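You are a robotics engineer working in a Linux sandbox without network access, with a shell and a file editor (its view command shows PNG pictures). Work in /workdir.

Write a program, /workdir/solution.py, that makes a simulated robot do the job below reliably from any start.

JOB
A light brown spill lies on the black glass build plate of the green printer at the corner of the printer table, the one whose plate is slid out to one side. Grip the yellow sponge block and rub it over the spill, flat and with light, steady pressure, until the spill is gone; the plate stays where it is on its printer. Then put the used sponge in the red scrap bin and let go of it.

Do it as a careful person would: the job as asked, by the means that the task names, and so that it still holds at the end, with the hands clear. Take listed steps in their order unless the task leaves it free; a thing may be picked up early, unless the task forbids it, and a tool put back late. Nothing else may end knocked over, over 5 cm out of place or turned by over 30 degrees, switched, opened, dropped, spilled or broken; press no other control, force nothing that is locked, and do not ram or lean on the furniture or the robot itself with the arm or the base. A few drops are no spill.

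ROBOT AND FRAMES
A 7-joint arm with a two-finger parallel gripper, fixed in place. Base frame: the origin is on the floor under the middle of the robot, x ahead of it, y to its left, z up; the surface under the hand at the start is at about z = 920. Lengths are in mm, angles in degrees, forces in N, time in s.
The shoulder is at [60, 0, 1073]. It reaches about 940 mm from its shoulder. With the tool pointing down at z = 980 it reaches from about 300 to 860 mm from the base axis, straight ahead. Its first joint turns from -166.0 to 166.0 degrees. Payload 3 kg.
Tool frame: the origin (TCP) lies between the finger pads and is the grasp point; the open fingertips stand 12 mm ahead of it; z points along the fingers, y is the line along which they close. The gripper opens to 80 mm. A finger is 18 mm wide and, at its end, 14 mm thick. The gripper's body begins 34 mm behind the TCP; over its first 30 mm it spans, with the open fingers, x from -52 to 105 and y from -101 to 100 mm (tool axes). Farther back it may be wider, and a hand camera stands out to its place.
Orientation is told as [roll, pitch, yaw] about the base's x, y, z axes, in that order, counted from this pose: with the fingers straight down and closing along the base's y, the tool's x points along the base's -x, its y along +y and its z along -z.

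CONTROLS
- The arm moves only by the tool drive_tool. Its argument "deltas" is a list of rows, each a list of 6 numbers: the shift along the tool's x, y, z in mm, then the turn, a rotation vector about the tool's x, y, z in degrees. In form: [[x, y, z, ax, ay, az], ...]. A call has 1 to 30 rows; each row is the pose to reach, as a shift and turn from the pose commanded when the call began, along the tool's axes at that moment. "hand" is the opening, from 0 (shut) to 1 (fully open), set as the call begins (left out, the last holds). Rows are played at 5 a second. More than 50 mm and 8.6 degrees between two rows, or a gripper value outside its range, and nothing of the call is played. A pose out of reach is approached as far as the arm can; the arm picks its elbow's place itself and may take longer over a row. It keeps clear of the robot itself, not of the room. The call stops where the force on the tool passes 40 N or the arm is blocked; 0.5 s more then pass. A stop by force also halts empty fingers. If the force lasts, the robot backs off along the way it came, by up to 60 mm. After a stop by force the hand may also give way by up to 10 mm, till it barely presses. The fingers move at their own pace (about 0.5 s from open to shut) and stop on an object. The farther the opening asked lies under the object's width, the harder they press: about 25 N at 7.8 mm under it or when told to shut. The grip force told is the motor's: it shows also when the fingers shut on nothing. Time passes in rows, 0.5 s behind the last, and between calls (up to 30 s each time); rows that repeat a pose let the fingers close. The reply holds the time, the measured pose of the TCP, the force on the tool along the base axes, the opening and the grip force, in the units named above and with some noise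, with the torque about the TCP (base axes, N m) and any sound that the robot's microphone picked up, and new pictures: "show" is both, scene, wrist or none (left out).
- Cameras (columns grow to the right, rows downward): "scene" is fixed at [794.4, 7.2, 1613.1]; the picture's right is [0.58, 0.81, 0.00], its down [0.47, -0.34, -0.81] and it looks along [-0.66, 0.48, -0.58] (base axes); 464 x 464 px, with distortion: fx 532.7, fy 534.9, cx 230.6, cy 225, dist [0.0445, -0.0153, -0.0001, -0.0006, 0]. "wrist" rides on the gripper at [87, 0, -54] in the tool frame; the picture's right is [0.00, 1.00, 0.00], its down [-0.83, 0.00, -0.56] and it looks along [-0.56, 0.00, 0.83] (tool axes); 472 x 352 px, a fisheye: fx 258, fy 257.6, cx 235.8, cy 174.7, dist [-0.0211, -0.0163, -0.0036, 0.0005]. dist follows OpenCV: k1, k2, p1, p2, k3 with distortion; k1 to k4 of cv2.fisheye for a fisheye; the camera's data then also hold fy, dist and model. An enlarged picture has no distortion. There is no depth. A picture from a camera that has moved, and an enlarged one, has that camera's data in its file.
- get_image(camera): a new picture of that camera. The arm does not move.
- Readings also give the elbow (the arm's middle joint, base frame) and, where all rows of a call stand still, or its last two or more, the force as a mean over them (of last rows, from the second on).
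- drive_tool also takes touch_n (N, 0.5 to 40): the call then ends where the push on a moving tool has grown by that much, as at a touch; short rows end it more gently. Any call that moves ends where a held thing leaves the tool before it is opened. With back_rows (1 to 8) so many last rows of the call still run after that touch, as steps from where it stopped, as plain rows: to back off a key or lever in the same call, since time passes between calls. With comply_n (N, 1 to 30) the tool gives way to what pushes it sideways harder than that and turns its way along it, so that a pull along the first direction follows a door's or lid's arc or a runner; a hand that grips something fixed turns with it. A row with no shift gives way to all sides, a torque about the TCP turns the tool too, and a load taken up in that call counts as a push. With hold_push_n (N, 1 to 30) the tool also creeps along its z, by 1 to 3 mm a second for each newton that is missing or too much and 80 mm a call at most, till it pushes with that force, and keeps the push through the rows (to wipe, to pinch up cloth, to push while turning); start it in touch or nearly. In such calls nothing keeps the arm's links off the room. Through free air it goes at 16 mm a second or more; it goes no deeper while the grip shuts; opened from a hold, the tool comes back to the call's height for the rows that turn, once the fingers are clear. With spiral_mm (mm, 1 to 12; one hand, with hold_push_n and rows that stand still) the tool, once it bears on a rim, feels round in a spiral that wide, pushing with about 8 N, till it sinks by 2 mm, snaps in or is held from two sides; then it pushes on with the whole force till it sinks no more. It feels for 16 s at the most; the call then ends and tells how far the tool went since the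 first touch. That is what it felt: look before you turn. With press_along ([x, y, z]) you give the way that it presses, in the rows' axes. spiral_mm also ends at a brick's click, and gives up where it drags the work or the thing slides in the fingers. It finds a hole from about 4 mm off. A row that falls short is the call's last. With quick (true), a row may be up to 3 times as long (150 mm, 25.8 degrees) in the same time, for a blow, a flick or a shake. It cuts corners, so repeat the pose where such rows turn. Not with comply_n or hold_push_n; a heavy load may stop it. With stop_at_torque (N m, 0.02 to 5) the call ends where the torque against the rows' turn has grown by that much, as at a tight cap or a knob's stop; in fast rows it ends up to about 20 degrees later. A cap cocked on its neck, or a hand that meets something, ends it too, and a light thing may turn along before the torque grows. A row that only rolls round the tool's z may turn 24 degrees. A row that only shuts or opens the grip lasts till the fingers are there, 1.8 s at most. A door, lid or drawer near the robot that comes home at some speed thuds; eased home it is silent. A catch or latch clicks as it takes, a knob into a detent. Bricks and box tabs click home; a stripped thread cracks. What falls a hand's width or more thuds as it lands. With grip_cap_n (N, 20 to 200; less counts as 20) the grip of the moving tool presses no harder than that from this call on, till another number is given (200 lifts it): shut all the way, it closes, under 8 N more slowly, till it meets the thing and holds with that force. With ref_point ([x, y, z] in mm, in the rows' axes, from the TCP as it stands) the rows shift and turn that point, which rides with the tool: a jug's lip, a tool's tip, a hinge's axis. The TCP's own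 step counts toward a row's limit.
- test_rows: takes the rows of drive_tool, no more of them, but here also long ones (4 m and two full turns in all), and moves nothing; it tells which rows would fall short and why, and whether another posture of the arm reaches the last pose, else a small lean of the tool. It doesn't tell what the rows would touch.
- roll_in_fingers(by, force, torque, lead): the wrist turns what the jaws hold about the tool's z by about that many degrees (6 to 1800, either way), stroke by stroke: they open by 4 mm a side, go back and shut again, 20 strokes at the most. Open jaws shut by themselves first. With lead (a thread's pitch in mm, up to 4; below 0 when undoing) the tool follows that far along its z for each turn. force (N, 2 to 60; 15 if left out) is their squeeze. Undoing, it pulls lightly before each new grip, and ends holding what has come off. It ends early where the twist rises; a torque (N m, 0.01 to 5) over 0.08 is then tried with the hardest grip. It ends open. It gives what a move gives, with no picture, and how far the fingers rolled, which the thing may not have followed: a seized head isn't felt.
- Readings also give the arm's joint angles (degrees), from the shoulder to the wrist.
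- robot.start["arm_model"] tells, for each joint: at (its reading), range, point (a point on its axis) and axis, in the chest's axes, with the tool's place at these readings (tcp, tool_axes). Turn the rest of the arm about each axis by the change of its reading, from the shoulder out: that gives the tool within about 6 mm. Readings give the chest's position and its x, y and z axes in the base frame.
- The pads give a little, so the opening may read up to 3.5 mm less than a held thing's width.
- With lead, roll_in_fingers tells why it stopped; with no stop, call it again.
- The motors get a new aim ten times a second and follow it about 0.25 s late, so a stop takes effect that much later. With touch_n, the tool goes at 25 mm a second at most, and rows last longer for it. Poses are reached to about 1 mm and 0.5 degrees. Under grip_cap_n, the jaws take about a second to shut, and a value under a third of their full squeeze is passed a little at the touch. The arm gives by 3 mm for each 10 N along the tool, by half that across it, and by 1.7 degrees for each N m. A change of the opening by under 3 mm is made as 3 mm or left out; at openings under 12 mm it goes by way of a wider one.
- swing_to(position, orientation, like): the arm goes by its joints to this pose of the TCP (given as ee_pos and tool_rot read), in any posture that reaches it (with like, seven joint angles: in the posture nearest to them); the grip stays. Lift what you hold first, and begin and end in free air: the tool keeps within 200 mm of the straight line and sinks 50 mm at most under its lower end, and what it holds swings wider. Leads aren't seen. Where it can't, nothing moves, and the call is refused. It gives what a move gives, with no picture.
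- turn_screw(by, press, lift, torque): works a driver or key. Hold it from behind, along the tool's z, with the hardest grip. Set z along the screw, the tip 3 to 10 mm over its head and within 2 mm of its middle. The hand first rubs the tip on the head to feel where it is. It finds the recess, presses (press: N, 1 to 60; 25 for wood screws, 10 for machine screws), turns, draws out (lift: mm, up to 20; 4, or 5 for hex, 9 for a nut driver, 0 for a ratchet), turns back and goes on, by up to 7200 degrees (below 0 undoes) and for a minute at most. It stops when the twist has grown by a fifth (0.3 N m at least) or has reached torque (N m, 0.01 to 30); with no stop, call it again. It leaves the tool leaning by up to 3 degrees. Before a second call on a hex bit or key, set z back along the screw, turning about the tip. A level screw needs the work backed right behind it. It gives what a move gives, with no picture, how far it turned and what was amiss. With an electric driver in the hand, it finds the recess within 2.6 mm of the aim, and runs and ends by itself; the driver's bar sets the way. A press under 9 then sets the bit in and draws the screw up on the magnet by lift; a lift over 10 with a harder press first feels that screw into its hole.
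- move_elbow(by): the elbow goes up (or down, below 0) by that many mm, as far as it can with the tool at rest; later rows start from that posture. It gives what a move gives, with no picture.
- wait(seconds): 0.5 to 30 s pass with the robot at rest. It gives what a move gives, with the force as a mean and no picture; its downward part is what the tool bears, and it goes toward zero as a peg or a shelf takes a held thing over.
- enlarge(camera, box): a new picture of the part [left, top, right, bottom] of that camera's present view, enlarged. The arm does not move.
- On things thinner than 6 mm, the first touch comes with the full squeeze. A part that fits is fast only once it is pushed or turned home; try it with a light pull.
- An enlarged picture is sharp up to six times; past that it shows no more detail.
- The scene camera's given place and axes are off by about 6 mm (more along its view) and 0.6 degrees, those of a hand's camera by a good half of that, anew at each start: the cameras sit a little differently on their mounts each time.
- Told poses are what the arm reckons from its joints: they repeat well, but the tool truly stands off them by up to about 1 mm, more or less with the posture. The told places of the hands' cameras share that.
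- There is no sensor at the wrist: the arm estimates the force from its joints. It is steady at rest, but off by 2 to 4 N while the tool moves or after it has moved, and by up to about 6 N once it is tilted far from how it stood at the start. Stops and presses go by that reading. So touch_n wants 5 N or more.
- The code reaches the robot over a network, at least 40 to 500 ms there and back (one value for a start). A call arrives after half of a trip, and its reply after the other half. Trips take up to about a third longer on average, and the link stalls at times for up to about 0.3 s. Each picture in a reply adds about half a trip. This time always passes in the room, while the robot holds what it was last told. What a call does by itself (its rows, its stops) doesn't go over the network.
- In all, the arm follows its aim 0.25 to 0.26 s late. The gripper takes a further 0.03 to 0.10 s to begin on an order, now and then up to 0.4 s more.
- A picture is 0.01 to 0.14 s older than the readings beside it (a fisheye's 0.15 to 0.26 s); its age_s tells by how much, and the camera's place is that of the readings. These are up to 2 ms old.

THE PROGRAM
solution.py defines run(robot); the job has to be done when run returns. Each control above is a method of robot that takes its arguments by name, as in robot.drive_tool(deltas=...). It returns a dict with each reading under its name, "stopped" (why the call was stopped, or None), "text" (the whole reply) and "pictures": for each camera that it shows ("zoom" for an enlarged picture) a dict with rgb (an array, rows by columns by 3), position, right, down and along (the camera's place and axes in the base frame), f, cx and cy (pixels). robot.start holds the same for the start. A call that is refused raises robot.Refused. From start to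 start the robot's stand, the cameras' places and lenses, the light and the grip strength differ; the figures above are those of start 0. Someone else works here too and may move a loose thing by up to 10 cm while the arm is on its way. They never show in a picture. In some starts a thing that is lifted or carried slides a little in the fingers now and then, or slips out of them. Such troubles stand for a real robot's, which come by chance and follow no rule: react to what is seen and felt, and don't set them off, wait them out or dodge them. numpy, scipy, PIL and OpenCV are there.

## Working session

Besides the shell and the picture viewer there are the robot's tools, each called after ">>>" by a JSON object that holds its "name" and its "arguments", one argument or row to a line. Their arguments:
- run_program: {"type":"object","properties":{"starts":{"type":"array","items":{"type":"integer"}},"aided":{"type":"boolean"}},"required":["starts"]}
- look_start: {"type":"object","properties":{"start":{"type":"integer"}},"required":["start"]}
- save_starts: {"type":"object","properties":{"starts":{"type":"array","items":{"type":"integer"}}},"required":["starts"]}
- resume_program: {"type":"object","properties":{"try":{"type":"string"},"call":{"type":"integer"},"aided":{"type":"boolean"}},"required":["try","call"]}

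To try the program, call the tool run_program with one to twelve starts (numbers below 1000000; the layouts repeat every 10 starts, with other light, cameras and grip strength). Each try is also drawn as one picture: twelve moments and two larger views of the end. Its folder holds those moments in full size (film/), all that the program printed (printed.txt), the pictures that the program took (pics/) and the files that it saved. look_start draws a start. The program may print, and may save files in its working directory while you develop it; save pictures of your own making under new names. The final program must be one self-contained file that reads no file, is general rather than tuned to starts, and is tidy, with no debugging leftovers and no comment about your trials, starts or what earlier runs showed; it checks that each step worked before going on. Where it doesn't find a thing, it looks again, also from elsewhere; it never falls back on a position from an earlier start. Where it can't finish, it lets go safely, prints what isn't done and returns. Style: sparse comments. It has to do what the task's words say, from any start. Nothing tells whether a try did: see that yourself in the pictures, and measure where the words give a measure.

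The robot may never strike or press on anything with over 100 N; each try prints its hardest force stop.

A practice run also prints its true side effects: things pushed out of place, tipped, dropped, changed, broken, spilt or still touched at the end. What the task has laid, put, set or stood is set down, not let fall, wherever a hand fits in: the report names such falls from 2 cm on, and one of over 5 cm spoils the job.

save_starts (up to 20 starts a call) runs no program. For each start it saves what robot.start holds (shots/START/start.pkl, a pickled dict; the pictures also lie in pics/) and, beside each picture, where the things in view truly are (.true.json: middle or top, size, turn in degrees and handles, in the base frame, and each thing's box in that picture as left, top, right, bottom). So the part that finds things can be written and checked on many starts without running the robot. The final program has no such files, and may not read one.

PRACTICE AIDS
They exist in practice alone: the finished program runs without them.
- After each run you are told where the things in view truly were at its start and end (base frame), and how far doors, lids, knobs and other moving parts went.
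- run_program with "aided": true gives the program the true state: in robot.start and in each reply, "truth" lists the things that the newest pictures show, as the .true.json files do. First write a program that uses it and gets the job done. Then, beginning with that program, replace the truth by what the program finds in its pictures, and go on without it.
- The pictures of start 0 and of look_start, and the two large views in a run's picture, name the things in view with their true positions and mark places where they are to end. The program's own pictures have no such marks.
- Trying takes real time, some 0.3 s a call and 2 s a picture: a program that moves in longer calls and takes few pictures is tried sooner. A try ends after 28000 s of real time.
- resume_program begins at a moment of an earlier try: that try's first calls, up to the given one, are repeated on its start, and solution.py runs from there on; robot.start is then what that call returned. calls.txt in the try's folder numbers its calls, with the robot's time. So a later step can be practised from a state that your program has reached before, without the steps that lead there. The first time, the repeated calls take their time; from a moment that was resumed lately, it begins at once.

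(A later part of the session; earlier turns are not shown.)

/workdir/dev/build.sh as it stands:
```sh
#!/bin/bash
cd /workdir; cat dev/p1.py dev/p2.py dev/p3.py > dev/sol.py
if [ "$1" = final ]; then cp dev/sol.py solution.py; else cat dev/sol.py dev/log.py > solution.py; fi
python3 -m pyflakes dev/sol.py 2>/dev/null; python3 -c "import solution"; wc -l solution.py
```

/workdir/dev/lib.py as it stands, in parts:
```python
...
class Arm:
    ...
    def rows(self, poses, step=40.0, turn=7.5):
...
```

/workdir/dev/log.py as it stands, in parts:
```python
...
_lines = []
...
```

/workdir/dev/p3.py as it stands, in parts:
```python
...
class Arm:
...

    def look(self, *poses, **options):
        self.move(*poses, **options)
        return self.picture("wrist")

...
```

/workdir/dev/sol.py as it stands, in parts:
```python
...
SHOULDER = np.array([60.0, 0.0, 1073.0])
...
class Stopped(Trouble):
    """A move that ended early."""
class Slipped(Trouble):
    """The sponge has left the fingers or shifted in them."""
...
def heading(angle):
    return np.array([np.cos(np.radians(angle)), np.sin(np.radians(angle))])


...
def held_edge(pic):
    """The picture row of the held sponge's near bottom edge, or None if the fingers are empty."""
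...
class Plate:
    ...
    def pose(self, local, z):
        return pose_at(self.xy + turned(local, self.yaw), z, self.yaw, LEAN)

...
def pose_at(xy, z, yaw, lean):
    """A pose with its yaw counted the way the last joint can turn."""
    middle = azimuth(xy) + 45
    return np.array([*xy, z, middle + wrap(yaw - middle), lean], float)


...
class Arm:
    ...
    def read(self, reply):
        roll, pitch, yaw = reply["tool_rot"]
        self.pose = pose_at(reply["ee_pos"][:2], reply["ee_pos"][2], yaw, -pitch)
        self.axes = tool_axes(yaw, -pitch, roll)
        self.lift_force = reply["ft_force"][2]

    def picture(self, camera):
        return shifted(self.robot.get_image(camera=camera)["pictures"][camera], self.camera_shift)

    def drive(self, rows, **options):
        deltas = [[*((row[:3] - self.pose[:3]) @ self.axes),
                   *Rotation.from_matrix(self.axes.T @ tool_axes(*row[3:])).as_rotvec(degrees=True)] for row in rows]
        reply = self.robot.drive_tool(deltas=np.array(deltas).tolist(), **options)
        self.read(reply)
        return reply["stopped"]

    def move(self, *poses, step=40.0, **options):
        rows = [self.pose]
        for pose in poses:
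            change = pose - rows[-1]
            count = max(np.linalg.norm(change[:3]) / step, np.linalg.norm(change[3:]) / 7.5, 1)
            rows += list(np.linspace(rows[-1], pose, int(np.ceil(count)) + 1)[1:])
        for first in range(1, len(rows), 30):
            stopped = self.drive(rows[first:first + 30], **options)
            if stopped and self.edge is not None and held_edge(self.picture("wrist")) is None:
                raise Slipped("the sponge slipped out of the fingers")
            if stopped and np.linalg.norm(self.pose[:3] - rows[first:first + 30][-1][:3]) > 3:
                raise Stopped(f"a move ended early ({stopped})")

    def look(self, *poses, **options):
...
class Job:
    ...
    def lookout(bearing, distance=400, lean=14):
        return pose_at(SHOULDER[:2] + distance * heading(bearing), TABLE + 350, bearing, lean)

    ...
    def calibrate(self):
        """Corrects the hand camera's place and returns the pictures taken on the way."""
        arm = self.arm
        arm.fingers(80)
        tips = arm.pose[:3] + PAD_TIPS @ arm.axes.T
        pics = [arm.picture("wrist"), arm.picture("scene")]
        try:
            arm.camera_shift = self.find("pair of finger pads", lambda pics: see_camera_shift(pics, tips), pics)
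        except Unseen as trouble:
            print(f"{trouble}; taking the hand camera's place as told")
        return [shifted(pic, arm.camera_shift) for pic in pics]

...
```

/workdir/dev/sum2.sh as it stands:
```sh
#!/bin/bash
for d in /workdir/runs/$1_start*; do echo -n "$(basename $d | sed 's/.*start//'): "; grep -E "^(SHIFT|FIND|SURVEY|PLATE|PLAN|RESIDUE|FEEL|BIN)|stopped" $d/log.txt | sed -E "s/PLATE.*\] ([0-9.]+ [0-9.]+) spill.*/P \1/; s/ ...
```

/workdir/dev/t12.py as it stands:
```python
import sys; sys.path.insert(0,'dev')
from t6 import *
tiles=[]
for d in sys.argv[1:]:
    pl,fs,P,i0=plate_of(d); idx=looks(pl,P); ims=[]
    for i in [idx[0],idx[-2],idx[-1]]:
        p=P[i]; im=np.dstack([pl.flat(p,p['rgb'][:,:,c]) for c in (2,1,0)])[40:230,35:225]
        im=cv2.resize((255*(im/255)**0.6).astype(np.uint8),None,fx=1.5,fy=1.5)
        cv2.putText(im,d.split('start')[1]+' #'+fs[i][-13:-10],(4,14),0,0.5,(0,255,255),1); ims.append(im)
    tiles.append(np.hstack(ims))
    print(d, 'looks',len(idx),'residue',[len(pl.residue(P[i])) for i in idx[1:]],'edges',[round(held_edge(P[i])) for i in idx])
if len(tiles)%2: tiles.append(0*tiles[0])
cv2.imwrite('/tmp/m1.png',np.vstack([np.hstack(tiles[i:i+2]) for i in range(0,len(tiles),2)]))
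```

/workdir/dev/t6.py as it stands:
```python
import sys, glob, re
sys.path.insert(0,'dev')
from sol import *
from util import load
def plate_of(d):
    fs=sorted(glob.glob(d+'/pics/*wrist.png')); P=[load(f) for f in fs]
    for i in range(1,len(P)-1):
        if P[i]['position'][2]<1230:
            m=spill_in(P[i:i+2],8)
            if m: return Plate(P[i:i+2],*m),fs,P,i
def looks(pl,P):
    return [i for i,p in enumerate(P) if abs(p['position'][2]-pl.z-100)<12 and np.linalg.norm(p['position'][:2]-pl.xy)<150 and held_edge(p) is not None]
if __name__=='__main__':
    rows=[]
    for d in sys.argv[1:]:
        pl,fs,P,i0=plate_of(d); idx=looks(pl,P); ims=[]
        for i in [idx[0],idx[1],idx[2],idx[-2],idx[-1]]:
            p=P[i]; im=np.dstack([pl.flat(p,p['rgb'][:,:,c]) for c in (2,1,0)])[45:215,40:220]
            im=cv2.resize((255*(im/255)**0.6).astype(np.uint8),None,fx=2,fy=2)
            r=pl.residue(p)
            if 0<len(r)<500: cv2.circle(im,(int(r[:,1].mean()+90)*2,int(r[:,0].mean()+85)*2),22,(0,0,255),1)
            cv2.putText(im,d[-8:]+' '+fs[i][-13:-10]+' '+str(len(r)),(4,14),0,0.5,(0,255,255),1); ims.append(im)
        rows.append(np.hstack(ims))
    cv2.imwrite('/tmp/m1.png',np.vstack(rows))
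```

View /workdir/runs/030_start46/film.png

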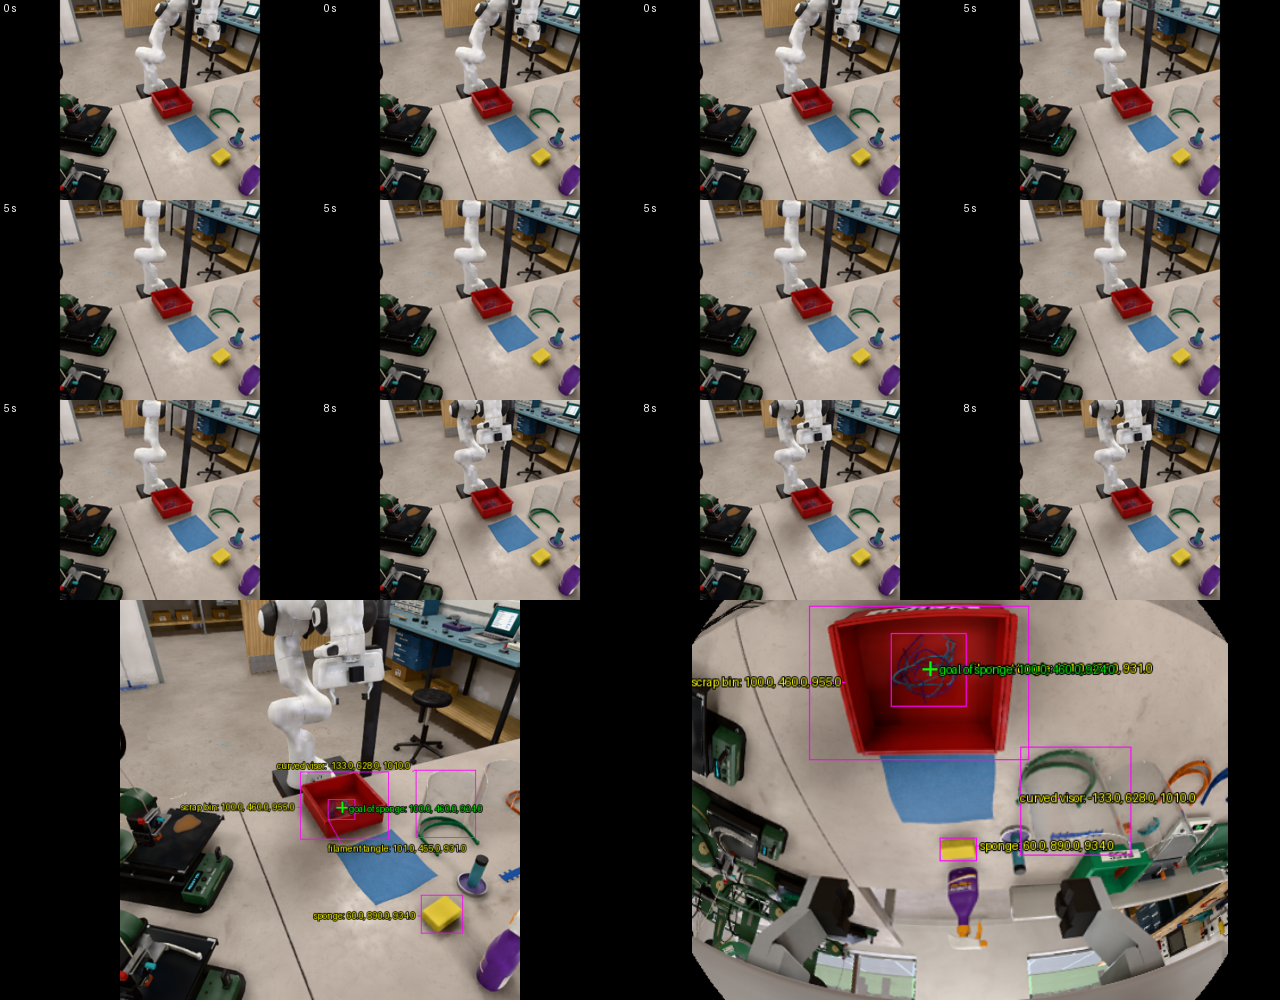

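```bash
cd /workdir; cp dev/p3.py dev/p3.bak2; python3 - <<'E'
s=open('dev/p3.py').read()
s=s.replace('''        self.lift_force = reply["ft_force"][2]
''','''        self.lift_force = reply["ft_force"][2]
        self.elbow_twist = reply["joint angles"][2]
''')
s=s.replace('''            stopped = self.drive(rows[first:first + 30], **options)
            if stopped and self.edge is not None and held_edge(self.picture("wrist")) is None:
                raise Slipped("the sponge slipped out of the fingers")
            if stopped and np.linalg.norm(self.pose[:3] - rows[first:first + 30][-1][:3]) > 3:
                raise Stopped(f"a move ended early ({stopped})")
''','''            batch = rows[first:first + 30]
            stopped = self.drive(batch, **options)
            if stopped and self.edge is not None and held_edge(self.picture("wrist")) is None:
                raise Slipped("the sponge slipped out of the fingers")
            if np.linalg.norm(self.pose[:3] - batch[-1][:3]) > (3 if stopped else 15):
                raise Stopped(f"a move ended early ({stopped or 'out of reach'})")

    def swing(self, pose, **options):
        x, y, z, yaw, lean = pose.tolist()
        try:
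            reply = self.robot.swing_to(position=[x, y, z], orientation=[0, -lean, yaw], **options)
        except self.robot.Refused:
            return False
        self.read(reply)
        return not reply["stopped"]

    def straighten(self, pose):
        """Swings to a pose with the elbow upright. An arm that is caught behind the robot's mast goes over its top."""
        for bearing in (180, 90, 135, 180, 90):
            if self.swing(pose, like=[float(pose[3]), -25, 0, 115, 0, 85, 0]):
                return
            self.swing(pose_at(SHOULDER[:2] + 250 * heading(bearing), SHOULDER[2] + 730, bearing, 80))
''')
s=s.replace('''        pics = [arm.picture("wrist"), arm.picture("scene")]
        try:
''','''        pics = [arm.picture("wrist"), arm.picture("scene")]
        if abs(arm.elbow_twist) > 15:
            arm.straighten(self.lookout(90))
        try:
''')
open('dev/p3.py','w').write(s)
l=open('dev/log.py').read()
if '_swing' not in l:
    l+='''_swing = Arm.swing
def _sw(self, pose, **o):
    r = _swing(self, pose, **o); _lines.append(f"FIND swing {pose.round()} {r}"); return r
Arm.swing = _sw
'''
    open('dev/log.py','w').write(l)
E
python3 -c "
import sys; sys.path.insert(0,'dev')
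from sol import *
for b in (180,90,135): print(pose_at(SHOULDER[:2] + 250 * heading(b), SHOULDER[2] + 730, b, 80))
"; dev/build.sh; awk 'length>120' dev/sol.py
```

```text
[-1.900000e+02  3.061617e-14  1.803000e+03  1.800000e+02  8.000000e+01]
[  60.  250. 1803.   90.   80.]
[-116.7766953  176.7766953 1803.         135.          80.       ]
941 solution.py
```

>>> {"name": "run_program", "arguments": {
  "starts": [46,139,130,131,124,115]
}}

```text
start 46: the program ran to its end; ended at 216 s after 103 calls; force stops 0; side effects: none; picture: runs/032_start46/film.png
truly, at the start (base frame, mm): sponge middle [60.0, 890.0, 934.0]; scrap bin top [100.0, 460.0, 924.0], turned 0.0 degrees; curved visor middle [-133.0, 628.0, 1010.0], turned -4.0 degrees; curved visor middle [-308.0, 648.0, 1010.0], turned 3.0 degrees; scrap bin middle [100.0, 460.0, 955.0], turned 0.0 degrees; filament tangle middle [101.0, 455.0, 931.0], turned 47.0 degrees; headband middle [-130.0, 669.0, 926.0], turned -4.0 degrees
truly, at the end (base frame, mm): sponge middle [100.0, 470.0, 953.0]; scrap bin top [100.0, 460.0, 924.0], turned 0.0 degrees; scrap bin middle [100.0, 460.0, 955.0], turned 0.0 degrees; filament tangle middle [102.0, 456.0, 931.0], turned 47.0 degrees; curved visor middle [-133.0, 628.0, 1010.0], turned -4.0 degrees; microfibre cloth middle [92.0, 703.0, 921.0], its own corners [[-1.0, 593.0, 921.0], [196.0, 608.0, 921.0], [182.0, 806.0, 921.0], [-15.0, 791.0, 921.0]], 100% lying open; headband middle [-130.0, 669.0, 926.0], turned -4.0 degrees; memory stick middle [497.0, 547.0, 977.0], turned -125.0 degrees; bed glue dauber middle [-70.0, 850.0, 972.0], turned 0.0 degrees
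truly, parts that move: printer one feed wheel turns from 0 (shut) to 360 (open) degrees: -0 at the start, -0 to -0 on the way, -0 at the end; printer one idler lever turns from 0 (shut) to 50 (open) degrees: -0 at the start, -0 to -0 on the way, -0 at the end; printer one bed slides from 0 (shut) to 75 (open) mm: 75 at the start, 75 to 75 on the way, 75 at the end; printer one arm slides from 0 (shut) to 62 (open) mm: -0 at the start, -0 to -0 on the way, -0 at the end; printer one lift carriage slides from 0 (shut) to 40 (open) mm: 40 at the start, 40 to 40 on the way, 40 at the end; printer one print button slides from 0 (shut) to 3 (open) mm: -0 at the start, -0 to -0 on the way, -0 at the end; printer one home button slides from 0 (shut) to 3 (open) mm: -0 at the start, -0 to -0 on the way, -0 at the end; printer one heat button slides from 0 (shut) to 3 (open) mm: -0 at the start, -0 to -0 on the way, -0 at the end
The spill is wiped up.
The sponge is in the scrap bin.

start 139: the program ran to its end; ended at 170 s after 99 calls; force stops 0; side effects: none; picture: runs/032_start139/film.png
truly, at the start (base frame, mm): sponge middle [60.0, 890.0, 934.0]; scrap bin top [100.0, 460.0, 924.0], turned 0.0 degrees; scrap bin middle [100.0, 460.0, 955.0], turned 0.0 degrees; curved visor middle [-133.0, 628.0, 1010.0], turned -4.0 degrees; filament tangle middle [101.0, 455.0, 931.0], turned 47.0 degrees; headband middle [-130.0, 669.0, 926.0], turned -4.0 degrees; microfibre cloth middle [92.0, 703.0, 921.0], its own corners [[-1.0, 593.0, 921.0], [196.0, 608.0, 921.0], [182.0, 806.0, 921.0], [-15.0, 791.0, 921.0]], 100% lying open; curved visor middle [-308.0, 648.0, 1010.0], turned 3.0 degrees
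truly, at the end (base frame, mm): sponge middle [101.0, 474.0, 953.0]; scrap bin top [100.0, 460.0, 924.0], turned 0.0 degrees; scrap bin middle [100.0, 460.0, 955.0], turned 0.0 degrees; filament tangle middle [102.0, 455.0, 931.0], turned 46.0 degrees; curved visor middle [-133.0, 628.0, 1010.0], turned -4.0 degrees; microfibre cloth middle [92.0, 703.0, 921.0], its own corners [[-1.0, 593.0, 921.0], [196.0, 608.0, 921.0], [182.0, 806.0, 921.0], [-15.0, 791.0, 921.0]], 100% lying open; headband middle [-130.0, 669.0, 926.0], turned -4.0 degrees; memory stick middle [497.0, 547.0, 977.0], turned -125.0 degrees; bed glue dauber middle [-70.0, 850.0, 972.0], turned 0.0 degrees
truly, parts that move: printer one feed wheel turns from 0 (shut) to 360 (open) degrees: -0 at the start, -0 to -0 on the way, -0 at the end; printer one idler lever turns from 0 (shut) to 50 (open) degrees: -0 at the start, -0 to -0 on the way, -0 at the end; printer one bed slides from 0 (shut) to 75 (open) mm: 75 at the start, 75 to 75 on the way, 75 at the end; printer one arm slides from 0 (shut) to 62 (open) mm: -0 at the start, -0 to -0 on the way, -0 at the end; printer one lift carriage slides from 0 (shut) to 40 (open) mm: 40 at the start, 40 to 40 on the way, 40 at the end; printer one print button slides from 0 (shut) to 3 (open) mm: -0 at the start, -0 to -0 on the way, -0 at the end; printer one home button slides from 0 (shut) to 3 (open) mm: -0 at the start, -0 to -0 on the way, -0 at the end; printer one power switch turns from 0 (shut) to 50 (open) degrees: 50 at the start, 50 to 50 on the way, 50 at the end
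The spill is wiped up.
The sponge is in the scrap bin.

start 130: the program ran to its end; ended at 163 s after 95 calls; force stops 0; side effects: none; picture: runs/032_start130/film.png
truly, at the start (base frame, mm): sponge middle [60.0, 890.0, 934.0]; scrap bin top [100.0, 460.0, 924.0], turned 0.0 degrees; curved visor middle [-133.0, 628.0, 1010.0], turned -4.0 degrees; curved visor middle [-308.0, 648.0, 1010.0], turned 3.0 degrees; scrap bin middle [100.0, 460.0, 955.0], turned 0.0 degrees; filament tangle middle [101.0, 455.0, 931.0], turned 47.0 degrees; headband middle [-130.0, 669.0, 926.0], turned -4.0 degrees
truly, at the end (base frame, mm): sponge middle [102.0, 471.0, 953.0]; scrap bin top [100.0, 460.0, 924.0], turned 0.0 degrees; scrap bin middle [100.0, 460.0, 955.0], turned 0.0 degrees; filament tangle middle [102.0, 456.0, 931.0], turned 46.0 degrees; curved visor middle [-133.0, 628.0, 1010.0], turned -4.0 degrees; microfibre cloth middle [92.0, 703.0, 921.0], its own corners [[-1.0, 593.0, 921.0], [196.0, 608.0, 921.0], [182.0, 806.0, 921.0], [-15.0, 791.0, 921.0]], 100% lying open; headband middle [-130.0, 669.0, 926.0], turned -4.0 degrees; memory stick middle [497.0, 547.0, 977.0], turned -125.0 degrees; bed glue dauber middle [-70.0, 850.0, 972.0], turned 0.0 degrees
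truly, parts that move: printer one feed wheel turns from 0 (shut) to 360 (open) degrees: -0 at the start, -0 to -0 on the way, -0 at the end; printer one idler lever turns from 0 (shut) to 50 (open) degrees: -0 at the start, -0 to -0 on the way, -0 at the end; printer one bed slides from 0 (shut) to 75 (open) mm: 75 at the start, 75 to 75 on the way, 75 at the end; printer one arm slides from 0 (shut) to 62 (open) mm: -0 at the start, -0 to -0 on the way, -0 at the end; printer one lift carriage slides from 0 (shut) to 40 (open) mm: 40 at the start, 40 to 40 on the way, 40 at the end; printer one print button slides from 0 (shut) to 3 (open) mm: -0 at the start, -0 to -0 on the way, -0 at the end; printer one home button slides from 0 (shut) to 3 (open) mm: -0 at the start, -0 to -0 on the way, -0 at the end; printer one heat button slides from 0 (shut) to 3 (open) mm: -0 at the start, -0 to -0 on the way, -0 at the end
The spill is wiped up.
The sponge is in the scrap bin.

start 131: the program ran to its end; ended at 149 s after 84 calls; force stops 0; side effects: none; picture: runs/032_start131/film.png
truly, at the start (base frame, mm): sponge middle [160.0, 840.0, 934.0]; scrap bin top [200.0, 410.0, 924.0], turned 0.0 degrees; curved visor middle [-33.0, 578.0, 1010.0], turned -4.0 degrees; curved visor middle [-208.0, 598.0, 1010.0], turned 3.0 degrees; headband middle [-30.0, 619.0, 926.0], turned -4.0 degrees; scrap bin middle [200.0, 410.0, 955.0], turned 0.0 degrees; filament tangle middle [201.0, 405.0, 931.0], turned 47.0 degrees; bed glue dauber middle [30.0, 800.0, 972.0], turned 0.0 degrees; headband middle [-385.0, 619.0, 926.0], turned -6.0 degrees; microfibre cloth middle [192.0, 653.0, 921.0], its own corners [[99.0, 543.0, 921.0], [296.0,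 558.0, 921.0], [282.0, 756.0, 921.0], [85.0, 741.0, 921.0]], 100% lying open; ear saver strip middle [-130.0, 810.0, 921.0], turned 3.0 degrees; test cube middle [-260.0, 780.0, 930.0], turned 12.0 degrees; glue dish middle [30.0, 800.0, 926.0], turned 0.0 degrees
truly, at the end (base frame, mm): sponge middle [205.0, 428.0, 953.0]; scrap bin top [200.0, 410.0, 924.0], turned 0.0 degrees; scrap bin middle [200.0, 410.0, 955.0], turned 0.0 degrees; filament tangle middle [202.0, 405.0, 931.0], turned 46.0 degrees; curved visor middle [-33.0, 578.0, 1010.0], turned -4.0 degrees; microfibre cloth middle [192.0, 653.0, 921.0], its own corners [[99.0, 543.0, 921.0], [296.0, 558.0, 921.0], [282.0, 756.0, 921.0], [85.0, 741.0, 921.0]], 100% lying open; headband middle [-30.0, 619.0, 926.0], turned -4.0 degrees; memory stick middle [597.0, 497.0, 977.0], turned -125.0 degrees; bed glue dauber middle [30.0, 800.0, 972.0], turned 0.0 degrees
truly, parts that move: printer one feed wheel turns from 0 (shut) to 360 (open) degrees: -0 at the start, -0 to -0 on the way, -0 at the end; printer one idler lever turns from 0 (shut) to 50 (open) degrees: -0 at the start, -0 to -0 on the way, -0 at the end; printer one arm slides from 0 (shut) to 62 (open) mm: -0 at the start, -0 to -0 on the way, -0 at the end; printer one bed slides from 0 (shut) to 75 (open) mm: 75 at the start, 75 to 75 on the way, 75 at the end; printer one lift carriage slides from 0 (shut) to 40 (open) mm: 40 at the start, 40 to 40 on the way, 40 at the end; printer one print button slides from 0 (shut) to 3 (open) mm: -0 at the start, -0 to -0 on the way, -0 at the end; printer one home button slides from 0 (shut) to 3 (open) mm: -0 at the start, -0 to -0 on the way, -0 at the end; printer one heat button slides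 from 0 (shut) to 3 (open) mm: -0 at the start, -0 to -0 on the way, -0 at the end
The spill is wiped up.
The sponge is in the scrap bin.

start 124: the program ran to its end; ended at 182 s after 93 calls; force stops 0; side effects: none; picture: runs/032_start124/film.png
truly, at the start (base frame, mm): sponge middle [160.0, 840.0, 934.0]; scrap bin top [200.0, 410.0, 924.0], turned 0.0 degrees; curved visor middle [-33.0, 578.0, 1010.0], turned -4.0 degrees; curved visor middle [-208.0, 598.0, 1010.0], turned 3.0 degrees; headband middle [-30.0, 619.0, 926.0], turned -4.0 degrees; scrap bin middle [200.0, 410.0, 955.0], turned 0.0 degrees; filament tangle middle [201.0, 405.0, 931.0], turned 47.0 degrees; headband middle [-385.0, 619.0, 926.0], turned -6.0 degrees
truly, at the end (base frame, mm): sponge middle [208.0, 429.0, 953.0]; scrap bin top [200.0, 410.0, 924.0], turned 0.0 degrees; scrap bin middle [200.0, 410.0, 955.0], turned 0.0 degrees; filament tangle middle [201.0, 405.0, 931.0], turned 46.0 degrees; curved visor middle [-33.0, 578.0, 1010.0], turned -4.0 degrees; microfibre cloth middle [192.0, 653.0, 921.0], its own corners [[99.0, 543.0, 921.0], [296.0, 558.0, 921.0], [282.0, 756.0, 921.0], [85.0, 741.0, 921.0]], 100% lying open; headband middle [-30.0, 619.0, 926.0], turned -4.0 degrees; memory stick middle [597.0, 497.0, 977.0], turned -125.0 degrees; bed glue dauber middle [30.0, 800.0, 972.0], turned 0.0 degrees
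truly, parts that move: printer one feed wheel turns from 0 (shut) to 360 (open) degrees: -0 at the start, -0 to -0 on the way, -0 at the end; printer one idler lever turns from 0 (shut) to 50 (open) degrees: -0 at the start, -0 to -0 on the way, -0 at the end; printer one arm slides from 0 (shut) to 62 (open) mm: -0 at the start, -0 to -0 on the way, -0 at the end; printer one bed slides from 0 (shut) to 75 (open) mm: 75 at the start, 75 to 75 on the way, 75 at the end; printer one lift carriage slides from 0 (shut) to 40 (open) mm: 40 at the start, 40 to 40 on the way, 40 at the end; printer one print button slides from 0 (shut) to 3 (open) mm: -0 at the start, -0 to -0 on the way, -0 at the end; printer one home button slides from 0 (shut) to 3 (open) mm: -0 at the start, -0 to -0 on the way, -0 at the end; printer one heat button slides from 0 (shut) to 3 (open) mm: -0 at the start, -0 to -0 on the way, -0 at the end
The spill is wiped up.
The sponge is in the scrap bin.

start 115: the program ran to its end; ended at 156 s after 80 calls; force stops 0; side effects: none; picture: runs/032_start115/film.png
truly, at the start (base frame, mm): sponge middle [110.0, 840.0, 934.0]; scrap bin top [150.0, 410.0, 924.0], turned 0.0 degrees; curved visor middle [-83.0, 578.0, 1010.0], turned -4.0 degrees; scrap bin middle [150.0, 410.0, 955.0], turned 0.0 degrees; headband middle [-80.0, 619.0, 926.0], turned -4.0 degrees; filament tangle middle [151.0, 405.0, 931.0], turned 47.0 degrees; microfibre cloth middle [142.0, 653.0, 921.0], its own corners [[49.0, 543.0, 921.0], [246.0, 558.0, 921.0], [232.0, 756.0, 921.0], [35.0, 741.0, 921.0]], 100% lying open; curved visor middle [-258.0, 598.0, 1010.0], turned 3.0 degrees; bed glue dauber middle [-20.0, 800.0, 972.0], turned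 0.0 degrees; glue dish middle [-20.0, 800.0, 926.0], turned 0.0 degrees; ear saver strip middle [-180.0, 810.0, 921.0], turned 3.0 degrees
truly, at the end (base frame, mm): sponge middle [151.0, 420.0, 953.0]; scrap bin top [150.0, 410.0, 924.0], turned 0.0 degrees; scrap bin middle [150.0, 410.0, 955.0], turned 0.0 degrees; filament tangle middle [151.0, 405.0, 931.0], turned 47.0 degrees; curved visor middle [-83.0, 578.0, 1010.0], turned -4.0 degrees; microfibre cloth middle [142.0, 653.0, 921.0], its own corners [[49.0, 543.0, 921.0], [246.0, 558.0, 921.0], [232.0, 756.0, 921.0], [35.0, 741.0, 921.0]], 100% lying open; headband middle [-80.0, 619.0, 926.0], turned -4.0 degrees; memory stick middle [547.0, 497.0, 977.0], turned -125.0 degrees; bed glue dauber middle [-20.0, 800.0, 972.0], turned 0.0 degrees
truly, parts that move: printer one feed wheel turns from 0 (shut) to 360 (open) degrees: -0 at the start, -0 to -0 on the way, -0 at the end; printer one idler lever turns from 0 (shut) to 50 (open) degrees: -0 at the start, -0 to -0 on the way, -0 at the end; printer one arm slides from 0 (shut) to 62 (open) mm: -0 at the start, -0 to -0 on the way, -0 at the end; printer one bed slides from 0 (shut) to 75 (open) mm: 75 at the start, 75 to 75 on the way, 75 at the end; printer one lift carriage slides from 0 (shut) to 40 (open) mm: 40 at the start, 40 to 40 on the way, 40 at the end; printer one print button slides from 0 (shut) to 3 (open) mm: -0 at the start, -0 to -0 on the way, -0 at the end; printer one home button slides from 0 (shut) to 3 (open) mm: -0 at the start, -0 to -0 on the way, -0 at the end; printer one heat button slides from 0 (shut) to 3 (open) mm: -0 at the start, -0 to -0 on the way, -0 at the end
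The spill is wiped up.
The sponge is in the scrap bin.
```

```bash
cd /workdir; dev/sum2.sh 032; python3 dev/t12.py runs/032_start*
```

```text
115: FIND swing [ 60 400 1270 90 14] True;;cal 6;P 987.9 55.4;SURVEY 2;turn 58;wipe 71;3 to [84.4, 827.1, 942.4, 143.9, 29.8] off [0.0, 0.6, 0.2, -0.3, 0.1] Fz 1.0 {'hand': 0.5};FEEL 1009.4;R0;R0;BIN [149 408] 0.98; F 3.0
124: FIND swing [ 60 400 1270 90 14] True;;cal 6;P 990.7 54.9;SURVEY 2;turn 41;wipe 68;FEEL 1009.3;R47;R53;R0;R0;BIN [200 408] 0.98; F 2.3
130: ;cal 6;P 987.5 55.5;SURVEY 2;turn 30;fetch 44;wipe 75;FEEL 1009.0;R0;R0;BIN [100 456] 0.99; F 2.3
131: FIND swing [ 60 400 1270 90 14] True;;cal 6;P 990.2 56.2;SURVEY 2;turn 43;wipe 68;3 to [138.1, 826.9, 941.6, 143.5, 30.0] off [0.1, 0.1, 0.4, 0.0, 0.0] Fz 4.3 {'hand': 0.5};FEEL 1008.4;R0;R0;BIN [198 410] 0.98; F 3.1
139: FIND swing [ 60 400 1270 90 14] True;;cal 6;P 988.9 55.5;SURVEY 2;turn 18;fetch 46;wipe 75;FEEL 1007.8;R0;R0;BIN [100 464] 0.97; F 2.0
46: FIND swing [ 60 400 1270 90 14] False;FIND swing [-190 0 1803 180 80] True;FIND swing [ 60 400 1270 90 14] True;;cal 6;P 990.4 55.6;SURVEY 2;turn 16;fetch 40;wipe 75;FEEL 1008.0;R0;R0;BIN [100 458] 0.99; F 3.0
runs/032_start115 looks 3 residue [0, 0] edges [192, 193, 192]
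runs/032_start124 looks 5 residue [46, 55, 0, 0] edges [207, 209, 208, 210, 210]
runs/032_start130 looks 3 residue [0, 0] edges [187, 187, 191]
runs/032_start131 looks 3 residue [0, 0] edges [202, 203, 202]
runs/032_start139 looks 3 residue [0, 0] edges [182, 184, 183]
runs/032_start46 looks 3 residue [0, 0] edges [198, 198, 198]
```

View /tmp/m1.png

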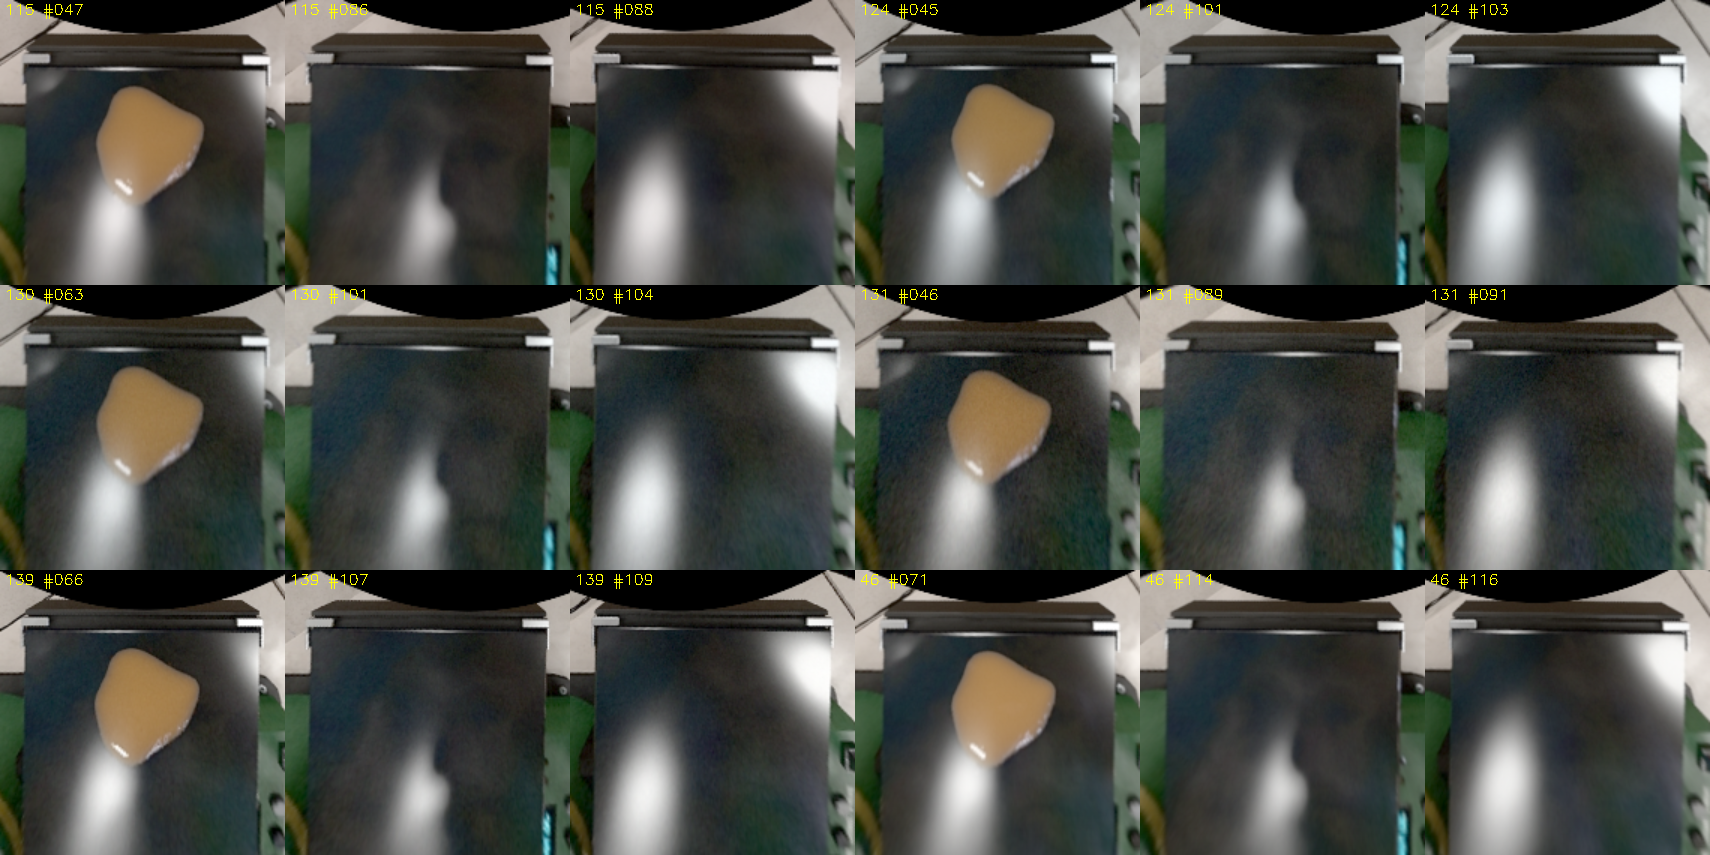

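```bash
cd /workdir; python3 - <<'E'
s=open('dev/p3.py').read()
old=s[s.index("        for bearing in (180, 90, 135, 180, 90):"):s.index("    def look(self")]
new='''        upright, bearings = [float(pose[3]), -25, 0, 115, 0, 85, 0], [180, 90, 135]
        while not self.swing(pose, like=upright) and bearings:
            bearing = bearings.pop(0)
            self.swing(pose_at(SHOULDER[:2] + 250 * heading(bearing), SHOULDER[2] + 730, bearing, 80))

'''
s=s.replace(old,new)
open('dev/p3.py','w').write(s)
E
dev/build.sh final; awk 'length>120' solution.py; grep -n "open(\|_lines" solution.py; sed -n '/^class Arm/,/^# The job/p' solution.py
```

```text
882 solution.py
class Arm:
    def __init__(self, robot):
        self.robot = robot
        self.edge = None  # of the held sponge in the wrist picture, as it was gripped
        self.camera_shift = np.zeros(3)
        self.read(robot.start)

    def read(self, reply):
        roll, pitch, yaw = reply["tool_rot"]
        self.pose = pose_at(reply["ee_pos"][:2], reply["ee_pos"][2], yaw, -pitch)
        self.axes = tool_axes(yaw, -pitch, roll)
        self.lift_force = reply["ft_force"][2]
        self.elbow_twist = reply["joint angles"][2]

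    def picture(self, camera):
        return shifted(self.robot.get_image(camera=camera)["pictures"][camera], self.camera_shift)

    def drive(self, rows, **options):
        deltas = [[*((row[:3] - self.pose[:3]) @ self.axes),
                   *Rotation.from_matrix(self.axes.T @ tool_axes(*row[3:])).as_rotvec(degrees=True)] for row in rows]
        reply = self.robot.drive_tool(deltas=np.array(deltas).tolist(), **options)
        self.read(reply)
        return reply["stopped"]

    def move(self, *poses, step=40.0, **options):
        rows = [self.pose]
        for pose in poses:
            change = pose - rows[-1]
            count = max(np.linalg.norm(change[:3]) / step, np.linalg.norm(change[3:]) / 7.5, 1)
            rows += list(np.linspace(rows[-1], pose, int(np.ceil(count)) + 1)[1:])
        for first in range(1, len(rows), 30):
            batch = rows[first:first + 30]
            stopped = self.drive(batch, **options)
            if stopped and self.edge is not None and held_edge(self.picture("wrist")) is None:
                raise Slipped("the sponge slipped out of the fingers")
            if np.linalg.norm(self.pose[:3] - batch[-1][:3]) > (3 if stopped else 15):
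                raise Stopped(f"a move ended early ({stopped or 'out of reach'})")

    def swing(self, pose, **options):
        x, y, z, yaw, lean = pose.tolist()
        try:
            reply = self.robot.swing_to(position=[x, y, z], orientation=[0, -lean, yaw], **options)
        except self.robot.Refused:
            return False
        self.read(reply)
        return not reply["stopped"]

    def straighten(self, pose):
        """Swings to a pose with the elbow upright. An arm that is caught behind the robot's mast goes over its top."""
        upright, bearings = [float(pose[3]), -25, 0, 115, 0, 85, 0], [180, 90, 135]
        while not self.swing(pose, like=upright) and bearings:
            bearing = bearings.pop(0)
            self.swing(pose_at(SHOULDER[:2] + 250 * heading(bearing), SHOULDER[2] + 730, bearing, 80))

    def look(self, *poses, **options):
        self.move(*poses, **options)
        return self.picture("wrist")

    def fingers(self, opening):
        for _ in range(2):
            if not self.drive([self.pose] * 3, hand=opening / 80):
                return

    def check_hold(self, pic, shift=np.inf):
        edge = held_edge(pic)
        if edge is None or abs(edge - self.edge) > shift:
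            raise Slipped("the sponge does not stay in place in the fingers")
        return edge

    def rise(self, z, **options):
        """Straight up at first, then also back, since the arm reaches less far higher up."""
        by = z - self.pose[2]
        if by > 0:
            self.move(raised(self.pose, min(by, 35), 3), step=12, **options)
        if by > 35:
            self.move(raised(self.pose, by - 35, 0.45 * (by - 35) * (radius(self.pose) > 520)), step=30, **options)

    def release(self):
        self.edge = None
        self.fingers(OPEN + 4)


# The job
```

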